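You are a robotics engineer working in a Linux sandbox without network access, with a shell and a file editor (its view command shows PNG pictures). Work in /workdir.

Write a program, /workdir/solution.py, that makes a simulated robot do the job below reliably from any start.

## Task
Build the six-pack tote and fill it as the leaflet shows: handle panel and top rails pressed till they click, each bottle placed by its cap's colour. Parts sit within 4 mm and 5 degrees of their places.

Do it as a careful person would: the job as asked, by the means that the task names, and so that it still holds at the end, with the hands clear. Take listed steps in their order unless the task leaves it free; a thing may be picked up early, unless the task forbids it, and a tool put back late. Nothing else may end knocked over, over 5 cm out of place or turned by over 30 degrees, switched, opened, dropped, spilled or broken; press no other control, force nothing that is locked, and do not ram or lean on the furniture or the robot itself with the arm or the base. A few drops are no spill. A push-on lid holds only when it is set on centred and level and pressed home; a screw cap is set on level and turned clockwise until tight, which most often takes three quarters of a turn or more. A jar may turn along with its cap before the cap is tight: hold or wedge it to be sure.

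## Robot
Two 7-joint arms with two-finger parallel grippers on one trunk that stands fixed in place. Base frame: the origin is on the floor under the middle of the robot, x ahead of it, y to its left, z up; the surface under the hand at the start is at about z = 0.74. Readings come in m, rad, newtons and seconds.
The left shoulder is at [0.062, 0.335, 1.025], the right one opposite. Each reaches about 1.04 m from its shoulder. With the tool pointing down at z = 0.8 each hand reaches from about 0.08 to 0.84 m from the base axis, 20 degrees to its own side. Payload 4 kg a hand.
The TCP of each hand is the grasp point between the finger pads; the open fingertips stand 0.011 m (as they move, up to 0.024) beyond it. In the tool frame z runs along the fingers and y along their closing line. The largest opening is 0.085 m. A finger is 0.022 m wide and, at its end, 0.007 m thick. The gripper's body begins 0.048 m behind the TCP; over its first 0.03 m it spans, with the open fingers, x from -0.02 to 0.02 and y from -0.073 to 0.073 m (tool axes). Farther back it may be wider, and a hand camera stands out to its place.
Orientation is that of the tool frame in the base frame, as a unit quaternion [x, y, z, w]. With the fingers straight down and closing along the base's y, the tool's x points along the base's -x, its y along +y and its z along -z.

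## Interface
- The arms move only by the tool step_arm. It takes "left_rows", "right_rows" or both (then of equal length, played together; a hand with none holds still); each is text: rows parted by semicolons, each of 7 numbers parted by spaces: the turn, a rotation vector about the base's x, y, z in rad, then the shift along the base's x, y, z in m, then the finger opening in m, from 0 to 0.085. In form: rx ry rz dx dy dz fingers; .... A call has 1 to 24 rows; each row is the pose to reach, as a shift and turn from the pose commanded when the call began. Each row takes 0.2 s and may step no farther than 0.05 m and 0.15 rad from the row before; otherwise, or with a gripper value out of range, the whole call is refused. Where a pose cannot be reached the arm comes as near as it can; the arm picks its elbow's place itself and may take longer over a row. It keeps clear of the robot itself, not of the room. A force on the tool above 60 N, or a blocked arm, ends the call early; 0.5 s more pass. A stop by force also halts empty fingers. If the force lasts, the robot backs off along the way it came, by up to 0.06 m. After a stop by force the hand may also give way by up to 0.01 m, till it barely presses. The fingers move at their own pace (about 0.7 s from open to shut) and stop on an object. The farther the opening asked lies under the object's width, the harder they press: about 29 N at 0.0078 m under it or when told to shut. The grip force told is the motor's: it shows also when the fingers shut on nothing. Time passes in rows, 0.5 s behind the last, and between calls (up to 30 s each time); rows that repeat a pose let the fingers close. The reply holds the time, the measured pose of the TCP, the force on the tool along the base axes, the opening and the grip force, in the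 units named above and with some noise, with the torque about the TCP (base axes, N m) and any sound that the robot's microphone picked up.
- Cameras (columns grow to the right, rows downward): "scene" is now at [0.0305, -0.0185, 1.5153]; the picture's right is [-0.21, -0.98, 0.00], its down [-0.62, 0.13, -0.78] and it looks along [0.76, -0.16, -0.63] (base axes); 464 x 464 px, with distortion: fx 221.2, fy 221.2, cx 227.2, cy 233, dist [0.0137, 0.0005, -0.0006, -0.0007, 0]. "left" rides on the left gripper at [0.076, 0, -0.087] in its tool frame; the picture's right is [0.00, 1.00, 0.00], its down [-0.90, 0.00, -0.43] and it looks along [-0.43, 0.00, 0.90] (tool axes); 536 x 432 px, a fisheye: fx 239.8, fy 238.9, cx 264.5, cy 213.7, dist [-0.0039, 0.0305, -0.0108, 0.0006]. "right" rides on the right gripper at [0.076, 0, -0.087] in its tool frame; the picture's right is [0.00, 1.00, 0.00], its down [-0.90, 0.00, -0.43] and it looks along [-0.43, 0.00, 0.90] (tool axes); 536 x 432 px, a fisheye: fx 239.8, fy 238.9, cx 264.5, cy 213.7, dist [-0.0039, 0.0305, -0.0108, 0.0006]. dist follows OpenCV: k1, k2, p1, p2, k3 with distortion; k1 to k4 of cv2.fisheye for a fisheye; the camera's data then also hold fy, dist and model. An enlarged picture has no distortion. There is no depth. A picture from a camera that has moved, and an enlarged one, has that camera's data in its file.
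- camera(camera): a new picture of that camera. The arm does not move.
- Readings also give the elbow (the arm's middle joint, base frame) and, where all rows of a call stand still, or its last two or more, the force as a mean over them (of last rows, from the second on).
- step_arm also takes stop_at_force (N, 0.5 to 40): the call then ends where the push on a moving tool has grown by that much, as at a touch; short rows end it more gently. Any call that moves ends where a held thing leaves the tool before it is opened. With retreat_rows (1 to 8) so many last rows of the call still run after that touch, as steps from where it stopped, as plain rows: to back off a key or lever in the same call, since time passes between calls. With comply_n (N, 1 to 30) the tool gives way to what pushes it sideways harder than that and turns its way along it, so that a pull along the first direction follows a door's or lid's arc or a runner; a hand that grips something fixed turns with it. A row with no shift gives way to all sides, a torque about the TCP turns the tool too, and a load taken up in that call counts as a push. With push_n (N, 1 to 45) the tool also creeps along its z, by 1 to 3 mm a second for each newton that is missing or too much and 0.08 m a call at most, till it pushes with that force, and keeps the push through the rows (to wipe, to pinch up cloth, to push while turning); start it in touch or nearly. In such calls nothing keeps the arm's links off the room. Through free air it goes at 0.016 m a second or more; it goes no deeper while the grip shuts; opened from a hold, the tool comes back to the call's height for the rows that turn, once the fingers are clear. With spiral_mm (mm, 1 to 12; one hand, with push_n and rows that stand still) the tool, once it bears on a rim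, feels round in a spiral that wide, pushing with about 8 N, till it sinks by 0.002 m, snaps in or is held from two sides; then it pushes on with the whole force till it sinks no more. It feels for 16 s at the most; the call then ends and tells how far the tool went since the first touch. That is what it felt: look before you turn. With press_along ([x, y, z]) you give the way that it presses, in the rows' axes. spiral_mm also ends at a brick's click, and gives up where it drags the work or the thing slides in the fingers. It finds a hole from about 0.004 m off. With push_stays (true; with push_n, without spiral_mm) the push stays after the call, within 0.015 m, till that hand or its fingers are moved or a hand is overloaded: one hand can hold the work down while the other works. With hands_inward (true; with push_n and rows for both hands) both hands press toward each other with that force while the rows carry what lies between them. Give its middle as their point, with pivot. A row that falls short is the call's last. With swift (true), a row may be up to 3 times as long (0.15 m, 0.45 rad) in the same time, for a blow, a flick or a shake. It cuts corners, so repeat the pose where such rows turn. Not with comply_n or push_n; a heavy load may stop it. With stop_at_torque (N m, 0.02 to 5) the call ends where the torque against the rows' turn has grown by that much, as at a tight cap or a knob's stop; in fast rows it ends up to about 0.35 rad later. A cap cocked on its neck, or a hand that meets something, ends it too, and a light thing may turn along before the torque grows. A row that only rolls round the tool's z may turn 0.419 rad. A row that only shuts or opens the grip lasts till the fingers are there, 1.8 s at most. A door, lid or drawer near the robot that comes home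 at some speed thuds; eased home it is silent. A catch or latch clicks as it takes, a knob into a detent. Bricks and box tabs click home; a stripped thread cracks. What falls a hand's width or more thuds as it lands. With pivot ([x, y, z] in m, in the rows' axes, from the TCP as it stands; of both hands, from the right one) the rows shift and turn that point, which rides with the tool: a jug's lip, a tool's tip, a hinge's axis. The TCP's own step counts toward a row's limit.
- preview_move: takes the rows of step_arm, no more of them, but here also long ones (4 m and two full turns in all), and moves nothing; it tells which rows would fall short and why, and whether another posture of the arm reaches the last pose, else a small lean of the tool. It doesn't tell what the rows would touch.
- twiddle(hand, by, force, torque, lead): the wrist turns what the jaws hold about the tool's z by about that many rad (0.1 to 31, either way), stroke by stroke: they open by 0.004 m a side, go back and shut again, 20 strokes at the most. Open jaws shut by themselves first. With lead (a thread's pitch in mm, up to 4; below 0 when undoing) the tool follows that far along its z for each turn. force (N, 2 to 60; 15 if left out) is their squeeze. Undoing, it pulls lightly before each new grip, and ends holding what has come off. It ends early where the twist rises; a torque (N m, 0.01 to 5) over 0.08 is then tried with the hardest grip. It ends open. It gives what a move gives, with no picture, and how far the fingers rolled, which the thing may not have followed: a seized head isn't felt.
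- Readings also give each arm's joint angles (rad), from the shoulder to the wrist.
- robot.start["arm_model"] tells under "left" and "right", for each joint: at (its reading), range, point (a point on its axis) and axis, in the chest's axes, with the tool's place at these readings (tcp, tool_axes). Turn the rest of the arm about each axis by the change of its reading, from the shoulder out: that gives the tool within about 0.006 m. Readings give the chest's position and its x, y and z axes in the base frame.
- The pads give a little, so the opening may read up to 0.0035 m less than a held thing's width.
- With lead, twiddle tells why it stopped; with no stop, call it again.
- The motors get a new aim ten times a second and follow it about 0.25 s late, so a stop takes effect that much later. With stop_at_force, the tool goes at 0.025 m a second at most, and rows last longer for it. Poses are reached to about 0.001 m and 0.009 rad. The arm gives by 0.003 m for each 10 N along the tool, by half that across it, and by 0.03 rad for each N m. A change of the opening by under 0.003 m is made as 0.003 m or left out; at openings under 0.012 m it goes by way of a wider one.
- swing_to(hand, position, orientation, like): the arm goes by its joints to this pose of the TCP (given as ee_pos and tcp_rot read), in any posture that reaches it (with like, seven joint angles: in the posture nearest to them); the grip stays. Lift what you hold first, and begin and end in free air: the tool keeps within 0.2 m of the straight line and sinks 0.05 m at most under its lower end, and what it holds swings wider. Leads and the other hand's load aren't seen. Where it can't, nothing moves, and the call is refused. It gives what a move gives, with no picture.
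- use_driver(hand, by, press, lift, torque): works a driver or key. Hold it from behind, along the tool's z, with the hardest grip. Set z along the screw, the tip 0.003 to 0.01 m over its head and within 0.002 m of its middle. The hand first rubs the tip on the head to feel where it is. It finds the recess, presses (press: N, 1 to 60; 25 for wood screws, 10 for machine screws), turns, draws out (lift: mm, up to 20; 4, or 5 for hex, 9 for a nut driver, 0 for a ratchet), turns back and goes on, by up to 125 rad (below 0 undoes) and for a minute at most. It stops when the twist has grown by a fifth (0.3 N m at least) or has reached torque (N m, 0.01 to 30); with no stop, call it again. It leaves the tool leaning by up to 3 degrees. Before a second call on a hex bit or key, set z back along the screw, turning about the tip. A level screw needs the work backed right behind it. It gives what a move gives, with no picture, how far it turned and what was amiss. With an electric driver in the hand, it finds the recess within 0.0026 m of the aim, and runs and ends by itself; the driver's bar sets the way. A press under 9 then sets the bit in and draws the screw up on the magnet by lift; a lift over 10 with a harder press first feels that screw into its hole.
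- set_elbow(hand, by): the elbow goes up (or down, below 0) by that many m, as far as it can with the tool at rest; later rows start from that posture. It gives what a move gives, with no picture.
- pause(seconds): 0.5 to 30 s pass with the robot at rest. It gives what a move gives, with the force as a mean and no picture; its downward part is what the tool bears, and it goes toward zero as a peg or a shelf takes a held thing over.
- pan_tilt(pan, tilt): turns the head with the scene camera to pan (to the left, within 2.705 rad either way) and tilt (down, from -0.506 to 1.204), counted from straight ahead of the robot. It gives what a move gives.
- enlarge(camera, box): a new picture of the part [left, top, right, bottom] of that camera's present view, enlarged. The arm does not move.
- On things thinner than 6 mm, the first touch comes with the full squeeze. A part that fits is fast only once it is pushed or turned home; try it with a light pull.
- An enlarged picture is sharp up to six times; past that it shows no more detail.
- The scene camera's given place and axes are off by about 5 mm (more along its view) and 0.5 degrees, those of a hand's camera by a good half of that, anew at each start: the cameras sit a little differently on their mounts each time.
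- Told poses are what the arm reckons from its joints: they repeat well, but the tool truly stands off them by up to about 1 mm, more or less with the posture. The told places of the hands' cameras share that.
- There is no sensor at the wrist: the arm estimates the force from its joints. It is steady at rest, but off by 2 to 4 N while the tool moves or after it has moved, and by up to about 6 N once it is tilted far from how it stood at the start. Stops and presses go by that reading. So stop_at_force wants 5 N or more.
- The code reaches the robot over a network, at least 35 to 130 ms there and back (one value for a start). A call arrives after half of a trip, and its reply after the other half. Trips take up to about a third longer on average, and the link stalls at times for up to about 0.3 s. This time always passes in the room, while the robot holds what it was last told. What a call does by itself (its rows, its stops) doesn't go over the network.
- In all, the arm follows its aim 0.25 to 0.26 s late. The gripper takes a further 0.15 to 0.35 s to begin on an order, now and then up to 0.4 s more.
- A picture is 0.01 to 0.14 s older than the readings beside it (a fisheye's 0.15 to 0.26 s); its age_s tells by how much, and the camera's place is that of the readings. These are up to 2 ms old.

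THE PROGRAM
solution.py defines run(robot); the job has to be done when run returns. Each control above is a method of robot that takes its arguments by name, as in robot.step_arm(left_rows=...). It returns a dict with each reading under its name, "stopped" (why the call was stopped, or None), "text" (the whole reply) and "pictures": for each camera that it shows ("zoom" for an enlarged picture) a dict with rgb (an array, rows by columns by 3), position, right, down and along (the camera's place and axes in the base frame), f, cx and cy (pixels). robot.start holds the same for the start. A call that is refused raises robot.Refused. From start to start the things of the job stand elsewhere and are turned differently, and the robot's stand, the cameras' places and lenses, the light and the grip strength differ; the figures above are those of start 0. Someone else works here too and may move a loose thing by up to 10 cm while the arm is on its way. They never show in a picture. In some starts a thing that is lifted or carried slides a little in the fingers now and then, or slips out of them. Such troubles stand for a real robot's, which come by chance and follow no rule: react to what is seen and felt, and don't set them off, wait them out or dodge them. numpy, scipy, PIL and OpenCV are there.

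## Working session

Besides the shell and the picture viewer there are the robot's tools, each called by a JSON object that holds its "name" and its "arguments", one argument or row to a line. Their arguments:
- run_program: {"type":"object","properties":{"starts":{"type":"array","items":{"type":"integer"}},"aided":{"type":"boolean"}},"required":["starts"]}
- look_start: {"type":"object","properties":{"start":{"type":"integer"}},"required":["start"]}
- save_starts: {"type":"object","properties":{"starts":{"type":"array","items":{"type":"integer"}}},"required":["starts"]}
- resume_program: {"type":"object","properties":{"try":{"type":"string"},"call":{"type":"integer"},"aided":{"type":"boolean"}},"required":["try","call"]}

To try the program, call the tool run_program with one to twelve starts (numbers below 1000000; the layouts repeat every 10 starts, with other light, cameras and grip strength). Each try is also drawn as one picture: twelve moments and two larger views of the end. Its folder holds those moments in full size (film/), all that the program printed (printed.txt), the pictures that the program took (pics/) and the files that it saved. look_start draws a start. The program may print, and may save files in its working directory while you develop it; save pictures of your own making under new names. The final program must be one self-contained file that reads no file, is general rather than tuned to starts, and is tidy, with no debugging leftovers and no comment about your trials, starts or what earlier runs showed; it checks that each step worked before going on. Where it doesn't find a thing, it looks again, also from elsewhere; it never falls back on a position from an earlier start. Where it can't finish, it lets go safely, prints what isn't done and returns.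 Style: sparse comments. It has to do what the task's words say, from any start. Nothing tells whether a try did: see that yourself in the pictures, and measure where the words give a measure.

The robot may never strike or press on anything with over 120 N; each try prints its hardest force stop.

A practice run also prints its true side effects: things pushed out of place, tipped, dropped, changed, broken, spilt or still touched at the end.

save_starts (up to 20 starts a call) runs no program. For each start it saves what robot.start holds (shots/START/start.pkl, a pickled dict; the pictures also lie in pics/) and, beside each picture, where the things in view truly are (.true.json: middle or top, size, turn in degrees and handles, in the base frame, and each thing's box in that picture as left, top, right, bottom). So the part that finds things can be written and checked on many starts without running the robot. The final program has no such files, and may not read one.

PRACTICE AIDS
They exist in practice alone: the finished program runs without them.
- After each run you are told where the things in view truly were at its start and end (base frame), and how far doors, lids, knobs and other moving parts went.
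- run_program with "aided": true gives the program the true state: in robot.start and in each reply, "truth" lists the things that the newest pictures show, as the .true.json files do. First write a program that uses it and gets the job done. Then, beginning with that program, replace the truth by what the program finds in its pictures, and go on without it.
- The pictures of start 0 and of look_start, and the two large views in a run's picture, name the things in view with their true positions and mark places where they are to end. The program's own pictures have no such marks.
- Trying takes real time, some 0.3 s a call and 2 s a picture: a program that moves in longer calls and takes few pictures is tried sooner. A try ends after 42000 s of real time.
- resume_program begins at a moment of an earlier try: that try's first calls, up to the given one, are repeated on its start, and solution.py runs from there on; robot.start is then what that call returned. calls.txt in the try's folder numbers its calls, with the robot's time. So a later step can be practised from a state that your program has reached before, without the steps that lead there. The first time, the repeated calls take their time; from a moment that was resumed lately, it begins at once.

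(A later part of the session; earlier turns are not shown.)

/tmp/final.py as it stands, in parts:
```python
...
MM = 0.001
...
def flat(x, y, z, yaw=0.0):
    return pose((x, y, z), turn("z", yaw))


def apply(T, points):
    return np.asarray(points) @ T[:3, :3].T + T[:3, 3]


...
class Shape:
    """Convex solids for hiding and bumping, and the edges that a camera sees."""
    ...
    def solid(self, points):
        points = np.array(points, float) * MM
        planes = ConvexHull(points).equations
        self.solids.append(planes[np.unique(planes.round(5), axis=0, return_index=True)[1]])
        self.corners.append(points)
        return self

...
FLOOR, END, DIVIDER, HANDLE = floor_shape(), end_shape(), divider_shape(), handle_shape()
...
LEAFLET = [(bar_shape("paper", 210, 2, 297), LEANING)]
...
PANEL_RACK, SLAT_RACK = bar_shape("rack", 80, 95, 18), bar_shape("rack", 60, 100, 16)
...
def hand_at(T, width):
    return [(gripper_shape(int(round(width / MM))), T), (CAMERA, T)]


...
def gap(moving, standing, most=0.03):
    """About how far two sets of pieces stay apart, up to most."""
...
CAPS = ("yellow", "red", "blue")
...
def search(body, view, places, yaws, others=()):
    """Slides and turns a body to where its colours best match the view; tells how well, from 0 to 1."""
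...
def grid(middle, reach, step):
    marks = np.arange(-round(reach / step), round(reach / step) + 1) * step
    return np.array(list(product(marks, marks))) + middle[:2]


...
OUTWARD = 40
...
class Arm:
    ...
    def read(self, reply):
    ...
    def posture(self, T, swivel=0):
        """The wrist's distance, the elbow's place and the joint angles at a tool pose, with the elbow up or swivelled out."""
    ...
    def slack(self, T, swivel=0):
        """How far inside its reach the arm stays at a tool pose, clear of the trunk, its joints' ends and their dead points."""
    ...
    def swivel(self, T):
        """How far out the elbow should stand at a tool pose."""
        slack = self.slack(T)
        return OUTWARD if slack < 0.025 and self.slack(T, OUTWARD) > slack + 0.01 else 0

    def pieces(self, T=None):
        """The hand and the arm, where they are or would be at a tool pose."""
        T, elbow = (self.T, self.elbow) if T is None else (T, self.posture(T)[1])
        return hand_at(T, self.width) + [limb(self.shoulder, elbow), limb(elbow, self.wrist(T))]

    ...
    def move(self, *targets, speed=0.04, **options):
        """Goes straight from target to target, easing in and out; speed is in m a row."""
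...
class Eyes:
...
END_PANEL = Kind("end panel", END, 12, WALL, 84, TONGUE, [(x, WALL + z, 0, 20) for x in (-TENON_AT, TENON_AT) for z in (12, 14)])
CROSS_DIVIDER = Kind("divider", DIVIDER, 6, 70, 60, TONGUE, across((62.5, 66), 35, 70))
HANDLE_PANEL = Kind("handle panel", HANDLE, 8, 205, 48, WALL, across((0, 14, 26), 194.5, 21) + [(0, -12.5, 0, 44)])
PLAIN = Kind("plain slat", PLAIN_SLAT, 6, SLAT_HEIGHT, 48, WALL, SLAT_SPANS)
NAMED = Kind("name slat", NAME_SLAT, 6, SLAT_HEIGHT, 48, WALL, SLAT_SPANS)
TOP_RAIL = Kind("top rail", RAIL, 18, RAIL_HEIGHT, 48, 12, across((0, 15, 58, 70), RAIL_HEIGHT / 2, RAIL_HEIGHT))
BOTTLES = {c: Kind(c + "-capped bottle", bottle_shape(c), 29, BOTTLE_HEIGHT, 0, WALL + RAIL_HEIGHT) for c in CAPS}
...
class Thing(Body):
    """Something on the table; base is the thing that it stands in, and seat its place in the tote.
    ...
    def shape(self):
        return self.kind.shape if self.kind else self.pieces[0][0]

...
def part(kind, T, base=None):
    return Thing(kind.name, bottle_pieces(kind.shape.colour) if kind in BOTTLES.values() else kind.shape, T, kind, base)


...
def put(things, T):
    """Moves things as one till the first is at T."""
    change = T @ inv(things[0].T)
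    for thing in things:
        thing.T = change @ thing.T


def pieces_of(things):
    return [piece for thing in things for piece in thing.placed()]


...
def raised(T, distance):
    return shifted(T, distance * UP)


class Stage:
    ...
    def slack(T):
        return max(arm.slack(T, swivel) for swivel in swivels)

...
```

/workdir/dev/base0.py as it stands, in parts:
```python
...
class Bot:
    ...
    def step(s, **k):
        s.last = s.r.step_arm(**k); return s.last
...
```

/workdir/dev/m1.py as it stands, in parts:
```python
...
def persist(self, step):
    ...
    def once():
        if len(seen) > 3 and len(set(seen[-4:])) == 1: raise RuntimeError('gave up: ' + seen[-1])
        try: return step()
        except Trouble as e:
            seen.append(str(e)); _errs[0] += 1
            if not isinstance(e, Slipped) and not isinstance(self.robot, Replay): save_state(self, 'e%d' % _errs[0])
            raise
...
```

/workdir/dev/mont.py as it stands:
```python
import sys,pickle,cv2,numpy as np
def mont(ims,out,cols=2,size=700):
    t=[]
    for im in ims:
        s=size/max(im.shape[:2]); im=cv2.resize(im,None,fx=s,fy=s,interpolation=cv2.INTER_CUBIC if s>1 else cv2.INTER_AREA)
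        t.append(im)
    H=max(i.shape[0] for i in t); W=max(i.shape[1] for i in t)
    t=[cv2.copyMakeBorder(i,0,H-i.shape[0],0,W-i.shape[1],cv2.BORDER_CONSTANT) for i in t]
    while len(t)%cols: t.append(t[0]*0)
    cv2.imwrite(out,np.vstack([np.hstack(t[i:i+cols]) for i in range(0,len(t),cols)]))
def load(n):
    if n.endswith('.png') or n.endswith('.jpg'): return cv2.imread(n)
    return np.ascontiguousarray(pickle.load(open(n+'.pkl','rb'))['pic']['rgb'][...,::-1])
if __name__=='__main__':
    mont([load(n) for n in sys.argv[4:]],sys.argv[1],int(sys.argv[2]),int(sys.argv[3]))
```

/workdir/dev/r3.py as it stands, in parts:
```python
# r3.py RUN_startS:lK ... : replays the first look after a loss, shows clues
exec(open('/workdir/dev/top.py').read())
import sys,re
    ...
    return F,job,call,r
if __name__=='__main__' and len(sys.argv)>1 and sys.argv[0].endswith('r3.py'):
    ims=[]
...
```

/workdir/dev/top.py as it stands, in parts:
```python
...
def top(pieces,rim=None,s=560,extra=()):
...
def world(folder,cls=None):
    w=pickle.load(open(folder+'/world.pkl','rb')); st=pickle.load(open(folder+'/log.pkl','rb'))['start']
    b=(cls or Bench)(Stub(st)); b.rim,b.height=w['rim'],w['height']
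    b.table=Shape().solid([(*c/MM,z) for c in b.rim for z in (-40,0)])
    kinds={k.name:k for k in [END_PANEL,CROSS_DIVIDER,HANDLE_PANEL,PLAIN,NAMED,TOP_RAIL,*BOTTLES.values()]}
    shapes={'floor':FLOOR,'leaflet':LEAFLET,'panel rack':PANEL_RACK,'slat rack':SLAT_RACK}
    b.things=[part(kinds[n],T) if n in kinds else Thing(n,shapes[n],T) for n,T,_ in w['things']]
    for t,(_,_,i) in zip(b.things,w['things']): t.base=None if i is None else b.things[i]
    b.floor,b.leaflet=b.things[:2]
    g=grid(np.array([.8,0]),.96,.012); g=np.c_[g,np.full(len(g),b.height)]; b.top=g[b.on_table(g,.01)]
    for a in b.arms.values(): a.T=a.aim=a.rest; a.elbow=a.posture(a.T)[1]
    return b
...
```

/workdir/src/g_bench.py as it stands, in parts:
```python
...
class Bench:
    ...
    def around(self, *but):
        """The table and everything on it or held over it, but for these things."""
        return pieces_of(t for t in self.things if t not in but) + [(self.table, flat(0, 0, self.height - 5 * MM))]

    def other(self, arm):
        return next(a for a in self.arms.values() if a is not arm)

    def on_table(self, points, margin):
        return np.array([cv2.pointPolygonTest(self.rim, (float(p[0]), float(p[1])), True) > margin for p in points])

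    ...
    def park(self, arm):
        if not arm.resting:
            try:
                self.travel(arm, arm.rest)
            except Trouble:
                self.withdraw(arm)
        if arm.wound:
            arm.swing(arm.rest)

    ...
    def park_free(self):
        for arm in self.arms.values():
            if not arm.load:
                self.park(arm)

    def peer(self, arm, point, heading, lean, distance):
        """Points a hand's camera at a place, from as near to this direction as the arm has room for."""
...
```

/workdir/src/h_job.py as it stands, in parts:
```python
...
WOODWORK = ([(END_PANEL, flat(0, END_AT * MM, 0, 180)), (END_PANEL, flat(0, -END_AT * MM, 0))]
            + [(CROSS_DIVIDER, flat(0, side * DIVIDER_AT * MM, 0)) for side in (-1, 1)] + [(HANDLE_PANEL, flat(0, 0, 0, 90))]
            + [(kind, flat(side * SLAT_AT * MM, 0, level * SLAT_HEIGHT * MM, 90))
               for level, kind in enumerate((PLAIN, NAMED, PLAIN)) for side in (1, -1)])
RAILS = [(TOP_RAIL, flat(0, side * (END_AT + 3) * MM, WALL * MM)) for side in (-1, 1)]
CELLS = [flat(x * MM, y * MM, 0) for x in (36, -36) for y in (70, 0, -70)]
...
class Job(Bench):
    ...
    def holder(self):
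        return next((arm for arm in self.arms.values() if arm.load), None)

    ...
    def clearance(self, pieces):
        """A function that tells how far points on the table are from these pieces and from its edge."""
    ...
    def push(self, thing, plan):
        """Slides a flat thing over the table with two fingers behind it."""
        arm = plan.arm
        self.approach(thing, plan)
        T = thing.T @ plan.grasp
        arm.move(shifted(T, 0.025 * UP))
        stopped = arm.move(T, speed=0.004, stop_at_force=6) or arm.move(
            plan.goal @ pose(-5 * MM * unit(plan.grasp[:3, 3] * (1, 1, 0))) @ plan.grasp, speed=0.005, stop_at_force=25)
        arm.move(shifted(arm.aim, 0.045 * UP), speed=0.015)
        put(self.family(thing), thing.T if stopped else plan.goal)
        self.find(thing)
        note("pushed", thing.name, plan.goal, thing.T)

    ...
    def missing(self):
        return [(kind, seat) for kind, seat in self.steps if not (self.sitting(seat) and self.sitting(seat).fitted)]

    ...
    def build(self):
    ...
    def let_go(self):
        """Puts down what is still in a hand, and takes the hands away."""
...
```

View /tmp/m.png

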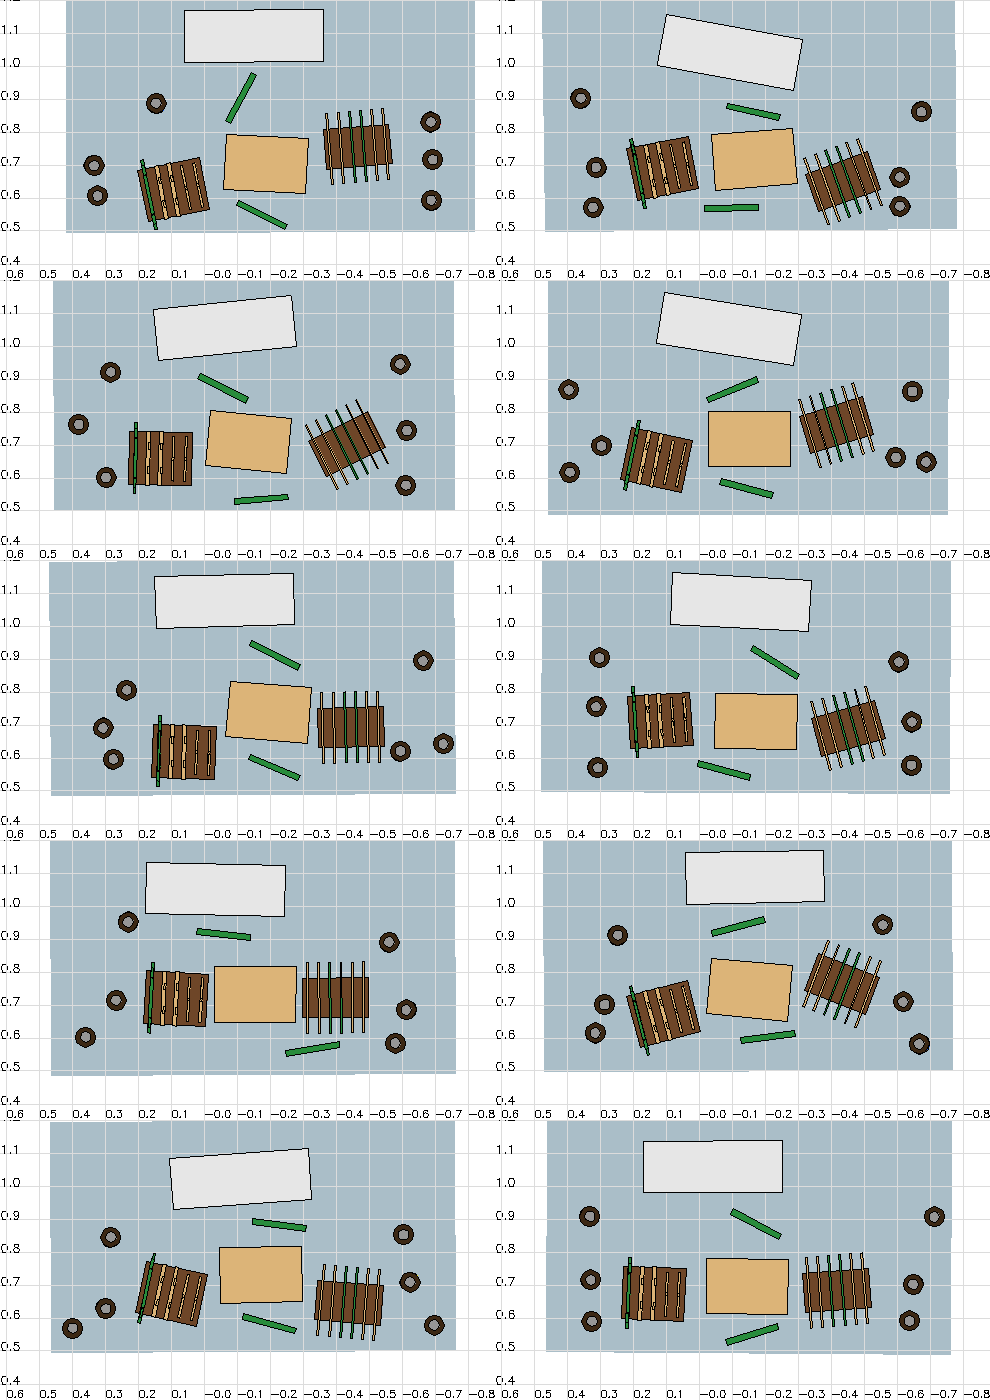

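```bash
cd /workdir; cat > dev/dry.py <<'E'
# dry.py SEED0 SEED1 : plans the whole job on random layouts, with an ideal robot and no pictures
import sys,time,os
os.environ['OMP_NUM_THREADS']=os.environ['OPENBLAS_NUM_THREADS']='1'
exec(open('/workdir/dev/top.py').read())
cv2.setNumThreads(1)
LOG=[]
def note(*a): LOG.append(' '.join(map(_fmt,a)))
START=pickle.load(open('/workdir/runs/025_start30/log.pkl','rb'))['start']
class Fake:
    class Refused(Exception): pass
    start=START
def layout(seed,wide=1.0):
    rng=np.random.default_rng(seed); job=Job(Fake()); job.height=0.74
    job.rim=np.array([(.495,-.76),(1.2,-.76),(1.2,.47),(.495,.47)],np.float32)
    job.table=Shape('table').solid([(*c/MM,z) for c in job.rim for z in (-40,0)])
    g=grid(np.array([.8,0]),.96,.012); g=np.c_[g,np.full(len(g),.74)]; job.top=g[job.on_table(g,.01)]
    def rack(name,shape,kinds,pitch,foot):
        base=Thing(name,shape,np.eye(4)); return [base]+[part(k,flat(0,(i-(len(kinds)-1)/2)*pitch,foot,0),base) for i,k in enumerate(kinds)]
    B=BOTTLES
    while True:
        spec=[([Thing('floor',FLOOR,np.eye(4))],(.69,.755),(-.2,-.12),(-8,8)),([Thing('leaflet',LEAFLET,np.eye(4))],(.94,1.02),(-.18,-.02),(-12,12)),
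          (rack('panel rack',PANEL_RACK,[CROSS_DIVIDER]*2+[END_PANEL]*2+[HANDLE_PANEL],.038,.018),(.6,.75),(.05,.16),(-22,22)),
          (rack('slat rack',SLAT_RACK,[PLAIN]*2+[NAMED]*2+[PLAIN]*2,.034,.006),(.63,.78),(-.48,-.38),(-29,29)),
          ([part(TOP_RAIL,np.eye(4))],(.53,.62),(-.34,-.04),(55,125)),([part(TOP_RAIL,np.eye(4))],(.85,.95),(-.26,-.04),(55,125) if rng.random()<.8 else (0,180)),
          ([part(B['yellow'],np.eye(4))],(.555,.64),(.26,.41),(0,0)),([part(B['red'],np.eye(4))],(.62,.78),(.25,.41),(0,0)),([part(B['blue'],np.eye(4))],(.8,.96),(.14,.41),(0,0)),
          ([part(B['blue'],np.eye(4))],(.555,.66),(-.725,-.56),(0,0)),([part(B['yellow'],np.eye(4))],(.62,.78),(-.72,-.56),(0,0)),([part(B['red'],np.eye(4))],(.81,.96),(-.72,-.54),(0,0))]
        job.things=[]
        for things,xs,ys,yaws in spec:
            for _ in range(60):
                put(things,flat(rng.uniform(*xs),rng.uniform(*ys),.74+.016*(things[0].name=='floor'),rng.uniform(*yaws)))
                pts=np.vstack([apply(T,s.wires) for s,T in pieces_of(things)])
                if job.clearance(pieces_of(job.things))(pts).min()>(.018 if things[0].round else .011): break
            else: break
            job.things+=things
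        else: break
    job.floor,job.leaflet=job.things[:2]
    for a in job.arms.values(): a.T=a.aim=a.rest; a.elbow=a.posture(a.T)[1]; a.q=a.posture(a.T)[2]; a.job=job
    job.steps=WOODWORK+RAILS+[(BOTTLES[(CAPS*2)[i]],CELLS[i]) for i in (1,0,2,4,3,5)]
    return job
def go(self,T):
    self.T=self.aim=T; sw=self.swivel(T); _,self.elbow,self.q=self.posture(T,sw)
    if self.load: self.load.T=T@self.hold
def send(self,poses,**o):
    job=self.job
    for T in poses:
        s=max(self.slack(T),self.slack(T,OUTWARD))
        if s<-.008: note('REACH',self.name,s/MM,T,sys._getframe(2).f_code.co_name); break
    if not o:
        obs=job.around(self.load)+job.other(self).pieces()
        for T in list(poses)[1::2]:
            g=gap(hand_at(T,self.width),obs,.001)
            if g<-.0015: note('BUMP',self.name,g/MM,T,sys._getframe(2).f_code.co_name); break
    T=poses[-1]
    if self.load and 'stop_at_force' in o:
        low=min(apply(T@self.hold@t,s.hull)[:,2].min() for s,t in self.load.pieces)
        if low<job.height: T=raised(T,job.height-low)
    go(self,T)
def grip(self,o): self.opening=self.width=o; return o
def seize(self,thing,grasp,width):
    self.opening=0; self.width=self.held_width=width; self.load=thing; self.hold=inv(self.T)@thing.T; return True
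Arm.send,Arm.grip,Arm.seize=send,grip,seize
Arm.swing=lambda self,T,sw=0: (note('swing',self.name,sys._getframe(1).f_code.co_name),go(self,T))
Arm.raise_elbow=lambda self:None
Arm.flipped=Arm.wound=False
Eyes.look=lambda *a,**k:None
Bench.measure=lambda *a,**k:1
Bench.locate=Job.sight=Job.gauge=lambda *a,**k:True
Bench.review=lambda self:self.park_free()
_press=Job.press
def press(self,thing):
    arm,touch=self.touch(thing,0); arm.heard.append('click'); arm.move(raised(touch,.04))
Job.press=press
def fit(*a,**k): pass
_persist=Job.persist
def persist(self,step):
    seen=[]
    def once():
        if len(seen)>4: raise RuntimeError('gave up: '+seen[-1])
        try: return step()
        except Trouble as e: seen.append(str(e)); raise
    return _persist(self,once)
Job.persist=persist
_watch=Job.watch
def watch(self,holder,goal):
    _watch(self,holder,goal)
    if self.other(holder).resting: note('NOWATCH',holder.load.name)
Job.watch=watch
def dry(seed):
    job=layout(seed); del LOG[:]; t0=time.time(); im=top(pieces_of(job.things),job.rim); res='ok'
    try:
        for arm in job.arms.values():
            for heading,lean,height in ((20*arm.side-20,45,.14),(-95*arm.side,25,.17),(-20*arm.side,10,.17)): job.peer(arm,job.floor.T[:3,3],heading,lean,height)
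            job.park(arm)
        job.persist(job.make_room); job.build(); job.let_go()
    except Exception as e: res='FAIL %r'%e; LOG.append(_tb.format_exc())
    os.makedirs('/tmp/dry',exist_ok=True); cv2.imwrite('/tmp/dry/%d.png'%seed,np.hstack([im,top(pieces_of(job.things),job.rim)])); open('/tmp/dry/%d.txt'%seed,'w').write('\n'.join(LOG)+'\n')
    odd=[l[:60] for l in LOG if l.split()[0] in ('AGAIN','REACH','BUMP','NOWATCH') or 'withdraw' in l]
    print(seed,res,19-len(job.missing()),'%.0fs'%(time.time()-t0),'maxcost %.1f'%max([0]+[float(re.search(r'(left|right) (\S+)',l)[2]) for l in LOG if l.startswith('PLAN')]),sorted(set(odd))[:5],flush=True)
    return job
import re
if __name__=='__main__' and sys.argv[0].endswith('dry.py'):
    for seed in range(int(sys.argv[1]),int(sys.argv[2])): dry(seed)
E
cat dev/off.py | head -8; (python3 dev/dry.py 0 20 > /tmp/dry0.txt 2>&1 &) ; timeout 560 python3 dev/dry.py 100 103; cat /tmp/dry0.txt
```

```text
import pickle,glob,time
for f in sorted(glob.glob('/workdir/src/[a-y]_*.py')): exec(compile(open(f).read(),f,'exec'))
exec(open('/workdir/dev/mont.py').read().split("if __name__")[0])
np.set_printoptions(precision=3,suppress=True,linewidth=200)
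def L(n): return pickle.load(open(n+'.pkl','rb'))
def tool(d,h): return pose(d['state'][h+'_ee_pos'],Rotation.from_quat(d['state'][h+'_tcp_rot']).as_matrix())
def V(n,mount=np.zeros(6)):
    d=L(n); bl=[(gripper_shape(int(1000*d["state"][h+"_gripper_width"])),tool(d,h)) for h in HANDS]
100 FAIL RecursionError('maximum recursion depth exceeded') 0 1s maxcost 0.0 []
101 FAIL RecursionError('maximum recursion depth exceeded') 0 0s maxcost 0.0 []
102 FAIL RecursionError('maximum recursion depth exceeded') 0 0s maxcost 0.0 []
0 FAIL RecursionError('maximum recursion depth exceeded') 0 0s maxcost 0.0 []
1 FAIL RecursionError('maximum recursion depth exceeded') 0 0s maxcost 0.0 []
2 FAIL RecursionError('maximum recursion depth exceeded') 0 0s maxcost 0.0 []
```

```bash
cd /workdir; pkill -f dry.py; grep -n "m1" dev/rep.py dev/top.py; python3 - <<'E'
s=open('/workdir/dev/dry.py').read()
s=s.replace("_persist=Job.persist\n","").replace("Job.press=press","Job.press=press")
open('/workdir/dev/dry.py','w').write(s)
E
(python3 dev/dry.py 0 20 > /tmp/dry0.txt 2>&1 &) ; timeout 560 python3 dev/dry.py 100 103; cat /tmp/dry0.txt
```

```text
dev/rep.py:35:exec(open('/workdir/dev/m1.py').read())
100 ok 19 107s maxcost 1.4 []
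101 ok 19 78s maxcost 3.4 ['NOWATCH top rail']
102 ok 19 105s maxcost 2.4 []
0 ok 19 83s maxcost 1.4 []
1 ok 19 74s maxcost 3.3 []
2 ok 19 77s maxcost 1.6 []
```

```bash
cd /workdir; python3 dev/dry.py 103 135 > /tmp/dry1.txt 2>&1 & 
cd /workdir; while pgrep -f "dry.py 0 20" >/dev/null; do sleep 5; done; python3 dev/dry.py 20 34 >> /tmp/dry0.txt 2>&1; wait; cat /tmp/dry0.txt /tmp/dry1.txt
```

```text
Still running in the background as job /tmp/bash_jobs.1000/c9aaf87c30c6 (pid 10830).
```

```bash
sleep 500; cat /tmp/dry0.txt /tmp/dry1.txt
```

```text
0 ok 19 83s maxcost 1.4 []
1 ok 19 74s maxcost 3.3 []
2 ok 19 77s maxcost 1.6 []
3 ok 19 70s maxcost 1.9 []
4 ok 19 72s maxcost 1.6 []
5 ok 19 73s maxcost 1.6 []
6 ok 19 78s maxcost 1.4 ['NOWATCH top rail']
7 ok 19 81s maxcost 1.5 []
8 FAIL RuntimeError('gave up: the floor is out of reach') 0 11s maxcost 0.0 ['AGAIN the floor is out of reach']
9 ok 19 71s maxcost 1.9 []
10 ok 19 99s maxcost 1.4 []
11 FAIL RuntimeError('gave up: no hand gets at a top rail') 0 24s maxcost 0.0 ['AGAIN no hand gets at a top rail']
12 FAIL RuntimeError('gave up: no hand gets at a top rail') 0 85s maxcost 0.0 ['AGAIN no hand gets at a top rail']
13 FAIL RuntimeError('gave up: the floor is out of reach') 0 4s maxcost 0.0 ['AGAIN the floor is out of reach']
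14 ok 19 80s maxcost 3.0 []
15 ok 19 83s maxcost 7.5 []
16 ok 19 105s maxcost 1.6 ['NOWATCH top rail']
17 ok 19 74s maxcost 4.2 ['NOWATCH top rail']
18 ok 19 77s maxcost 1.4 []
19 ok 19 76s maxcost 1.4 []
20 ok 19 84s maxcost 1.5 ['NOWATCH top rail', 'NOWATCH yellow-capped bottle']
21 ok 19 76s maxcost 4.1 []
22 ok 19 70s maxcost 1.9 []
23 ok 19 83s maxcost 1.4 []
24 ok 19 99s maxcost 1.6 []
25 ok 19 83s maxcost 10.1 []
26 ok 19 84s maxcost 6.0 []
103 ok 19 71s maxcost 1.8 []
104 ok 19 73s maxcost 1.6 []
105 ok 19 79s maxcost 1.6 []
106 ok 19 78s maxcost 1.6 ['NOWATCH divider']
107 ok 19 73s maxcost 1.4 ['NOWATCH divider']
108 ok 19 101s maxcost 1.4 ['NOWATCH top rail']
109 FAIL RuntimeError('gave up: no hand gets at a top rail') 0 13s maxcost 0.0 ['AGAIN no hand gets at a top rail']
110 ok 19 80s maxcost 1.5 []
111 ok 19 74s maxcost 1.4 []
112 ok 19 83s maxcost 1.4 []
113 ok 19 97s maxcost 1.5 ['NOWATCH top rail']
114 FAIL RuntimeError('gave up: no hand gets at a top rail') 12 52s maxcost 1.4 ['AGAIN no hand gets at a top rail']
115 FAIL RuntimeError('gave up: the floor is out of reach') 0 5s maxcost 0.0 ['AGAIN the floor is out of reach']
116 FAIL RuntimeError('gave up: no plain slat can be brought to its place') 10 117s maxcost 1.7 ['AGAIN no plain slat can be brought to its place']
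117 ok 19 78s maxcost 1.4 []
118 ok 19 82s maxcost 1.8 []
119 ok 19 75s maxcost 1.5 []
120 ok 19 70s maxcost 1.6 ['NOWATCH top rail']
121 ok 19 80s maxcost 1.4 ['NOWATCH top rail']
122 ok 19 102s maxcost 1.7 []
123 FAIL RuntimeError('gave up: no hand gets at a top rail') 0 13s maxcost 0.0 ['AGAIN no hand gets at a top rail']
124 ok 19 79s maxcost 1.4 []
125 FAIL RuntimeError('gave up: the floor is out of reach') 0 7s maxcost 0.0 ['AGAIN the floor is out of reach']
126 FAIL RuntimeError('gave up: the floor is out of reach') 0 7s maxcost 0.0 ['AGAIN the floor is out of reach']
127 ok 19 78s maxcost 1.8 []
128 FAIL RuntimeError('gave up: the floor is out of reach') 0 17s maxcost 0.0 ['AGAIN the floor is out of reach']
```

```bash
cd /workdir; python3 - <<'E'
import cv2,numpy as np
ims=[]
for s in (8,13,115,125,126,128,11,12,109,114,123,116):
    im=cv2.imread('/tmp/dry/%d.png'%s); w=im.shape[1]//2; im=im[:420,w:][:,60:790]; cv2.putText(im,str(s),(10,30),0,1,(0,0,255),2); ims.append(cv2.resize(im,None,fx=.62,fy=.62,interpolation=cv2.INTER_AREA))
cv2.imwrite('/tmp/m.png',np.vstack([np.hstack(ims[i:i+3]) for i in range(0,12,3)]))
E
for s in 8 13 115 125 126 128 11 12 109 114 123 116; do echo == $s; grep -v "^ \|^Trace\|^$\|approach\|took\|swing" /tmp/dry/$s.txt | grep -m4 "work place\|pushed\|AGAIN" | cut -c1-110; done
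```

```text
== 8
work place [602.2 -182.5 756.0|0.00 0.00 4.62]
AGAIN the floor is out of reach
work place [602.2 -182.5 756.0|0.00 0.00 4.62]
AGAIN the floor is out of reach
== 13
work place [617.6 -127.1 756.0|0.00 0.00 -3.82]
AGAIN the floor is out of reach
work place [617.6 -127.1 756.0|0.00 0.00 -3.82]
AGAIN the floor is out of reach
== 115
work place [617.2 -156.5 756.0|0.00 0.00 5.14]
AGAIN the floor is out of reach
work place [617.2 -156.5 756.0|0.00 0.00 5.14]
AGAIN the floor is out of reach
== 125
work place [610.1 -144.8 756.0|0.00 0.00 -5.13]
AGAIN the floor is out of reach
work place [610.1 -144.8 756.0|0.00 0.00 -5.13]
AGAIN the floor is out of reach
== 126
work place [623.2 -162.7 756.0|0.00 0.00 7.66]
AGAIN the floor is out of reach
work place [623.2 -162.7 756.0|0.00 0.00 7.66]
AGAIN the floor is out of reach
== 128
work place [616.7 -141.3 756.0|0.00 0.00 -1.54]
AGAIN the floor is out of reach
work place [616.7 -141.3 756.0|0.00 0.00 -1.54]
AGAIN the floor is out of reach
== 11
work place [618.5 -119.9 756.0|0.00 0.00 -7.54]
pushed floor [618.5 -119.9 756.0|0.00 0.00 -7.54] [618.5 -119.9 756.0|0.00 0.00 -7.54]
work place [618.5 -119.9 756.0|0.00 0.00 -7.54]
AGAIN no hand gets at a top rail
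== 12
work place [615.5 -152.9 756.0|0.00 0.00 -5.13]
pushed floor [615.5 -152.9 756.0|0.00 0.00 -5.13] [615.5 -152.9 756.0|0.00 0.00 -5.13]
work place [615.5 -152.9 756.0|0.00 0.00 -5.13]
AGAIN no hand gets at a top rail
== 109
work place [608.7 -156.0 756.0|0.00 0.00 -2.69]
pushed floor [608.7 -156.0 756.0|0.00 0.00 -2.69] [608.7 -156.0 756.0|0.00 0.00 -2.69]
work place [608.7 -156.0 756.0|0.00 0.00 -2.69]
AGAIN no hand gets at a top rail
== 114
work place [619.2 -149.3 756.0|0.00 0.00 3.27]
pushed floor [619.2 -149.3 756.0|0.00 0.00 3.27] [619.2 -149.3 756.0|0.00 0.00 3.27]
work place [619.2 -149.3 756.0|0.00 0.00 3.27]
pushed top rail [781.3 -213.7 740.0|0.00 0.00 60.41] [781.3 -213.7 740.0|0.00 0.00 60.41]
== 123
work place [613.5 -142.4 756.0|0.00 0.00 -5.05]
pushed floor [613.5 -142.4 756.0|0.00 0.00 -5.05] [613.5 -142.4 756.0|0.00 0.00 -5.05]
work place [613.5 -134.4 756.0|0.00 0.00 -5.05]
AGAIN no hand gets at a top rail
== 116
work place [627.0 -147.4 756.0|0.00 0.00 7.21]
pushed floor [627.0 -147.4 756.0|0.00 0.00 7.21] [627.0 -147.4 756.0|0.00 0.00 7.21]
work place [627.0 -147.4 756.0|0.00 0.00 7.21]
pushed top rail [768.3 -105.4 740.0|0.00 0.00 72.51] [768.3 -105.4 740.0|0.00 0.00 72.51]
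```

View /tmp/m.png

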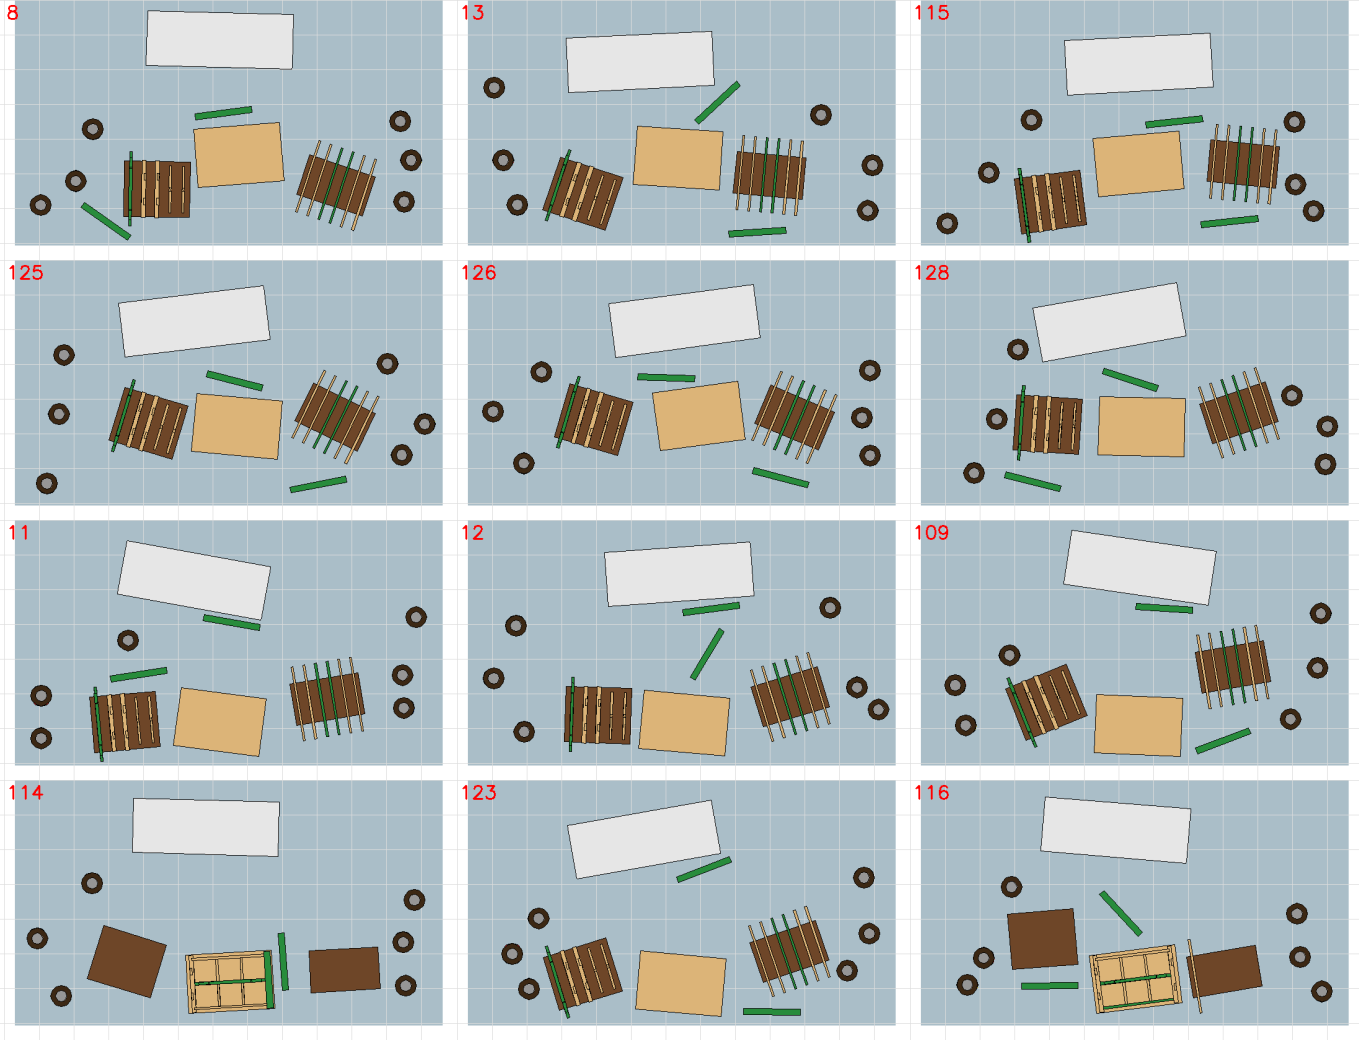

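```bash
cd /workdir; grep -A7 "DRAG" runs/*/notes.txt | grep -v "TEXT stops\|match" | cut -c1-190 | head -60; cat /tmp/dry0.txt /tmp/dry1.txt | awk '($1>26 && $1<100) || $1>128'
```

```text
runs/022_start56/notes.txt: 169  298 DRAG right [-20. -90.   0.] [807.4 -63.5 780.1|-180.00 -30.00 60.00]
runs/022_start56/notes.txt- 173  322 approach top rail 0.66 0.66 [-0.2   0.25  1.26 -2.5   0.28 -0.15]
runs/022_start56/notes.txt- 179  338 STATE l2
runs/022_start56/notes.txt- 189  360 TRACKED top rail [797.4 -142.0 740.9|0.71 -0.19 73.63] [109.2]
runs/022_start56/notes.txt- 191  360 STATE t2
runs/022_start56/notes.txt- 191  360 DIRECT right -0.19
--
runs/023_start63/notes.txt: 358  609 DRAG right True [ 24.01 -17.99   0.  ] [630.7 -117.8 786.9|180.00 0.00 90.00]
runs/023_start63/notes.txt- 359  632 TEXT hardest press of base, trunk or arm so far: 35 N / stops so far: 4
runs/023_start63/notes.txt- 360  637 TEXT hardest press of base, trunk or arm so far: 35 N / stops so far: 4
runs/023_start63/notes.txt- 361  638 TEXT hardest press of base, trunk or arm so far: 35 N / stops so far: 4
runs/023_start63/notes.txt- 363  638 approach divider 0.94 0.94 [-0.35  0.02  0.47 -0.59 -0.09  0.47]
runs/023_start63/notes.txt- 364  642 TEXT hardest press of base, trunk or arm so far: 35 N / stops so far: 4
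runs/023_start63/notes.txt- 365  643 STOP in row 7 (right hand): the force on the tool changed by as much as 
--
runs/023_start63/notes.txt: 382  676 DRAG right False [ -2.2  -29.92   0.  ] [646.2 -76.4 784.6|180.00 0.00 85.80]
runs/023_start63/notes.txt- 383  692 TEXT hardest press of base, trunk or arm so far: 35 N / stops so far: 4
runs/023_start63/notes.txt- 384  697 TEXT hardest press of base, trunk or arm so far: 35 N / stops so far: 4
runs/023_start63/notes.txt- 386  697 approach divider 0.92 0.92 [-3.16  4.33  1.72 -0.16 -0.21  0.54]
runs/023_start63/notes.txt- 387  699 TEXT hardest press of base, trunk or arm so far: 35 N / stops so far: 4
runs/023_start63/notes.txt- 388  701 TEXT hardest press of base, trunk or arm so far: 35 N / stops so far: 4
runs/023_start63/notes.txt- 389  703 TEXT hardest press of base, trunk or arm so far: 35 N / stops so far: 4
--
runs/023_start63/notes.txt: 433  863 DRAG right True [ 22.82 -19.48   0.  ] [637.8 -152.9 787.1|180.00 0.00 60.00]
runs/023_start63/notes.txt- 434  878 TEXT hardest press of base, trunk or arm so far: 35 N / stops so far: 4
runs/023_start63/notes.txt- 435  883 TEXT hardest press of base, trunk or arm so far: 35 N / stops so far: 4
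runs/023_start63/notes.txt- 436  884 TEXT hardest press of base, trunk or arm so far: 35 N / stops so far: 4
runs/023_start63/notes.txt- 438  884 approach divider 0.88 0.88 [ 0.39  0.21 -0.64  0.67  0.15 -0.03]
runs/023_start63/notes.txt- 439  887 TEXT hardest press of base, trunk or arm so far: 35 N / stops so far: 4
runs/023_start63/notes.txt- 440  889 STOP in row 7 (right hand): the force on the tool changed by as much as 
--
runs/023_start63/notes.txt: 457  920 DRAG right True [ 12.16 -27.43   0.  ] [643.2 -152.1 786.6|180.00 0.00 90.00]
runs/023_start63/notes.txt- 458  934 TEXT hardest press of base, trunk or arm so far: 35 N / stops so far: 4
runs/023_start63/notes.txt- 459  939 TEXT hardest press of base, trunk or arm so far: 35 N / stops so far: 4
runs/023_start63/notes.txt- 460  940 TEXT hardest press of base, trunk or arm so far: 35 N / stops so far: 4
runs/023_start63/notes.txt- 462  940 approach divider 0.91 0.91 [-0.26 -1.21  0.71 -1.62 -0.26  0.66]
runs/023_start63/notes.txt- 463  942 TEXT hardest press of base, trunk or arm so far: 35 N / stops so far: 4
runs/023_start63/notes.txt- 464  944 STOP in row 7 (right hand): the force on the tool changed by as much as 
--
runs/023_start65/notes.txt: 307  521 DRAG right True [-0.84 44.99  0.  ] [638.2 -127.7 783.4|180.00 0.00 90.00]
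runs/023_start65/notes.txt- 313  551 approach divider 0.96 0.96 [ 0.68 -1.4   0.01 -0.35 -0.03  0.02]
runs/023_start65/notes.txt- 315  555 STOP in row 7 (right hand): the force on the tool changed by as much as 
runs/023_start65/notes.txt- 319  566 STATE l2
runs/023_start65/notes.txt- 321  566 still divider 0.99 153
runs/023_start65/notes.txt- 321  566 still end panel 0.96 225
runs/023_start65/notes.txt- 321  566 still end panel 0.99 344
--
runs/023_start65/notes.txt: 331  587 DRAG right True [-61.08 -43.52   0.  ] [648.1 -77.8 783.3|180.00 0.00 90.00]
runs/023_start65/notes.txt- 335  609 approach divider 0.96 0.96 [-2.11  2.2   0.36 -0.56  0.05 -0.39]
runs/023_start65/notes.txt- 337  614 STOP in row 7 (right hand): the force on the tool changed by as much as 
runs/023_start65/notes.txt- 343  628 STATE l3
runs/023_start65/notes.txt- 345  628 still divider 0.98 152
runs/023_start65/notes.txt- 345  628 still end panel 0.97 225
runs/023_start65/notes.txt- 345  628 still end panel 0.99 344
--
runs/023_start65/notes.txt: 363  688 DRAG right True [  9.11 -44.07   0.  ] [647.2 -95.2 783.2|180.00 0.00 90.00]
runs/023_start65/notes.txt- 368  715 approach divider 0.93 0.93 [-1.2   1.96  0.28  0.19  0.01 -0.02]
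runs/023_start65/notes.txt- 370  720 STOP in row 7 (right hand): the force on the tool changed by as much as 
runs/023_start65/notes.txt- 376  732 STATE l4
runs/023_start65/notes.txt- 378  732 still divider 0.97 152
27 ok 19 76s maxcost 2.1 []
129 ok 19 76s maxcost 2.5 []
```

```bash
cd /workdir; cat /tmp/dry0.txt /tmp/dry1.txt | awk '($1>26 && $1<100) || $1>128'; pkill -f dry.py; grep -v "^ \|^Trace\|^$\|approach\|took\|swing\|down\|seat\|CHECK\|thread" /tmp/dry/114.txt | cut -c1-150 | tail -32 | head -24;  for s in 30 32 71 77 79 38 83 84 85 86 88 82; do echo -n "$(grep -c ' watch' runs/025_start$s/notes.txt)/$(grep -c ' PLAN' runs/025_start$s/notes.txt) "; done
```

```text
27 ok 19 76s maxcost 2.1 []
129 ok 19 76s maxcost 2.5 []
PLAN divider left -0.48 [608.5 129.6 819.9|180.00 -14.00 -17.19] [561.3 -187.7 817.9|180.00 -14.00 3.27]
watch [680.5 -263.7 935.8|180.00 -20.00 100.00]
PLAN divider left -0.81 [664.1 72.6 819.9|180.00 -14.00 -17.19] [627.2 -113.8 817.9|180.00 -14.00 3.27]
watch [439.1 -68.1 875.6|180.00 -50.00 -20.00]
PLAN handle panel left -0.31 [699.5 220.8 962.5|180.00 -40.00 -17.19] [619.2 -149.3 960.5|180.00 -40.00 -86.73]
watch [551.9 -296.8 934.5|180.00 -50.00 40.00]
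PLAN plain slat right 1.14 [649.1 -394.1 784.0|180.00 0.00 3.34] [690.1 -145.3 794.0|180.00 0.00 93.27]
watch [605.5 55.6 928.4|180.00 -65.00 -60.00]
PLAN plain slat right 1.14 [651.0 -428.1 784.0|180.00 0.00 3.34] [548.4 -153.4 794.0|180.00 0.00 93.27]
watch [515.2 66.2 928.4|180.00 -65.00 -80.00]
PLAN name slat right 1.21 [653.0 -462.0 785.2|180.00 -7.00 3.34] [690.1 -145.3 827.2|180.00 -7.00 93.27]
watch [526.7 -81.0 960.4|180.00 -65.00 0.00]
PLAN name slat right 1.16 [655.0 -496.0 784.0|180.00 0.00 3.34] [548.4 -153.4 826.0|180.00 0.00 93.27]
watch [515.2 66.2 960.4|180.00 -65.00 -80.00]
PLAN plain slat right 1.36 [657.0 -529.9 785.2|180.00 -7.00 3.34] [690.1 -145.3 859.2|180.00 -7.00 93.27]
watch [546.2 -155.7 992.4|180.00 -65.00 -20.00]
PLAN plain slat right 1.18 [659.0 -563.8 784.0|180.00 0.00 3.34] [548.4 -153.4 858.0|180.00 0.00 93.27]
watch [524.0 12.6 967.1|180.00 -65.00 -80.00]
PLAN top rail right 1.26 [795.1 -197.3 767.9|180.00 -14.00 40.41] [601.6 -261.5 879.9|180.00 -14.00 3.27]
watch [488.5 -223.9 904.8|180.00 -65.00 -20.00]
work place [619.2 -149.3 756.0|0.00 0.00 3.27]
pushed top rail [677.8 -302.3 740.0|0.00 0.00 -175.96] [677.8 -302.3 740.0|0.00 0.00 -175.96]
AGAIN no hand gets at a top rail
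work place [619.2 -149.3 756.0|0.00 0.00 3.27]
20/19 19/19 18/19 19/19 19/20 19/19 19/20 19/19 20/21 19/19 18/19 19/19 
```

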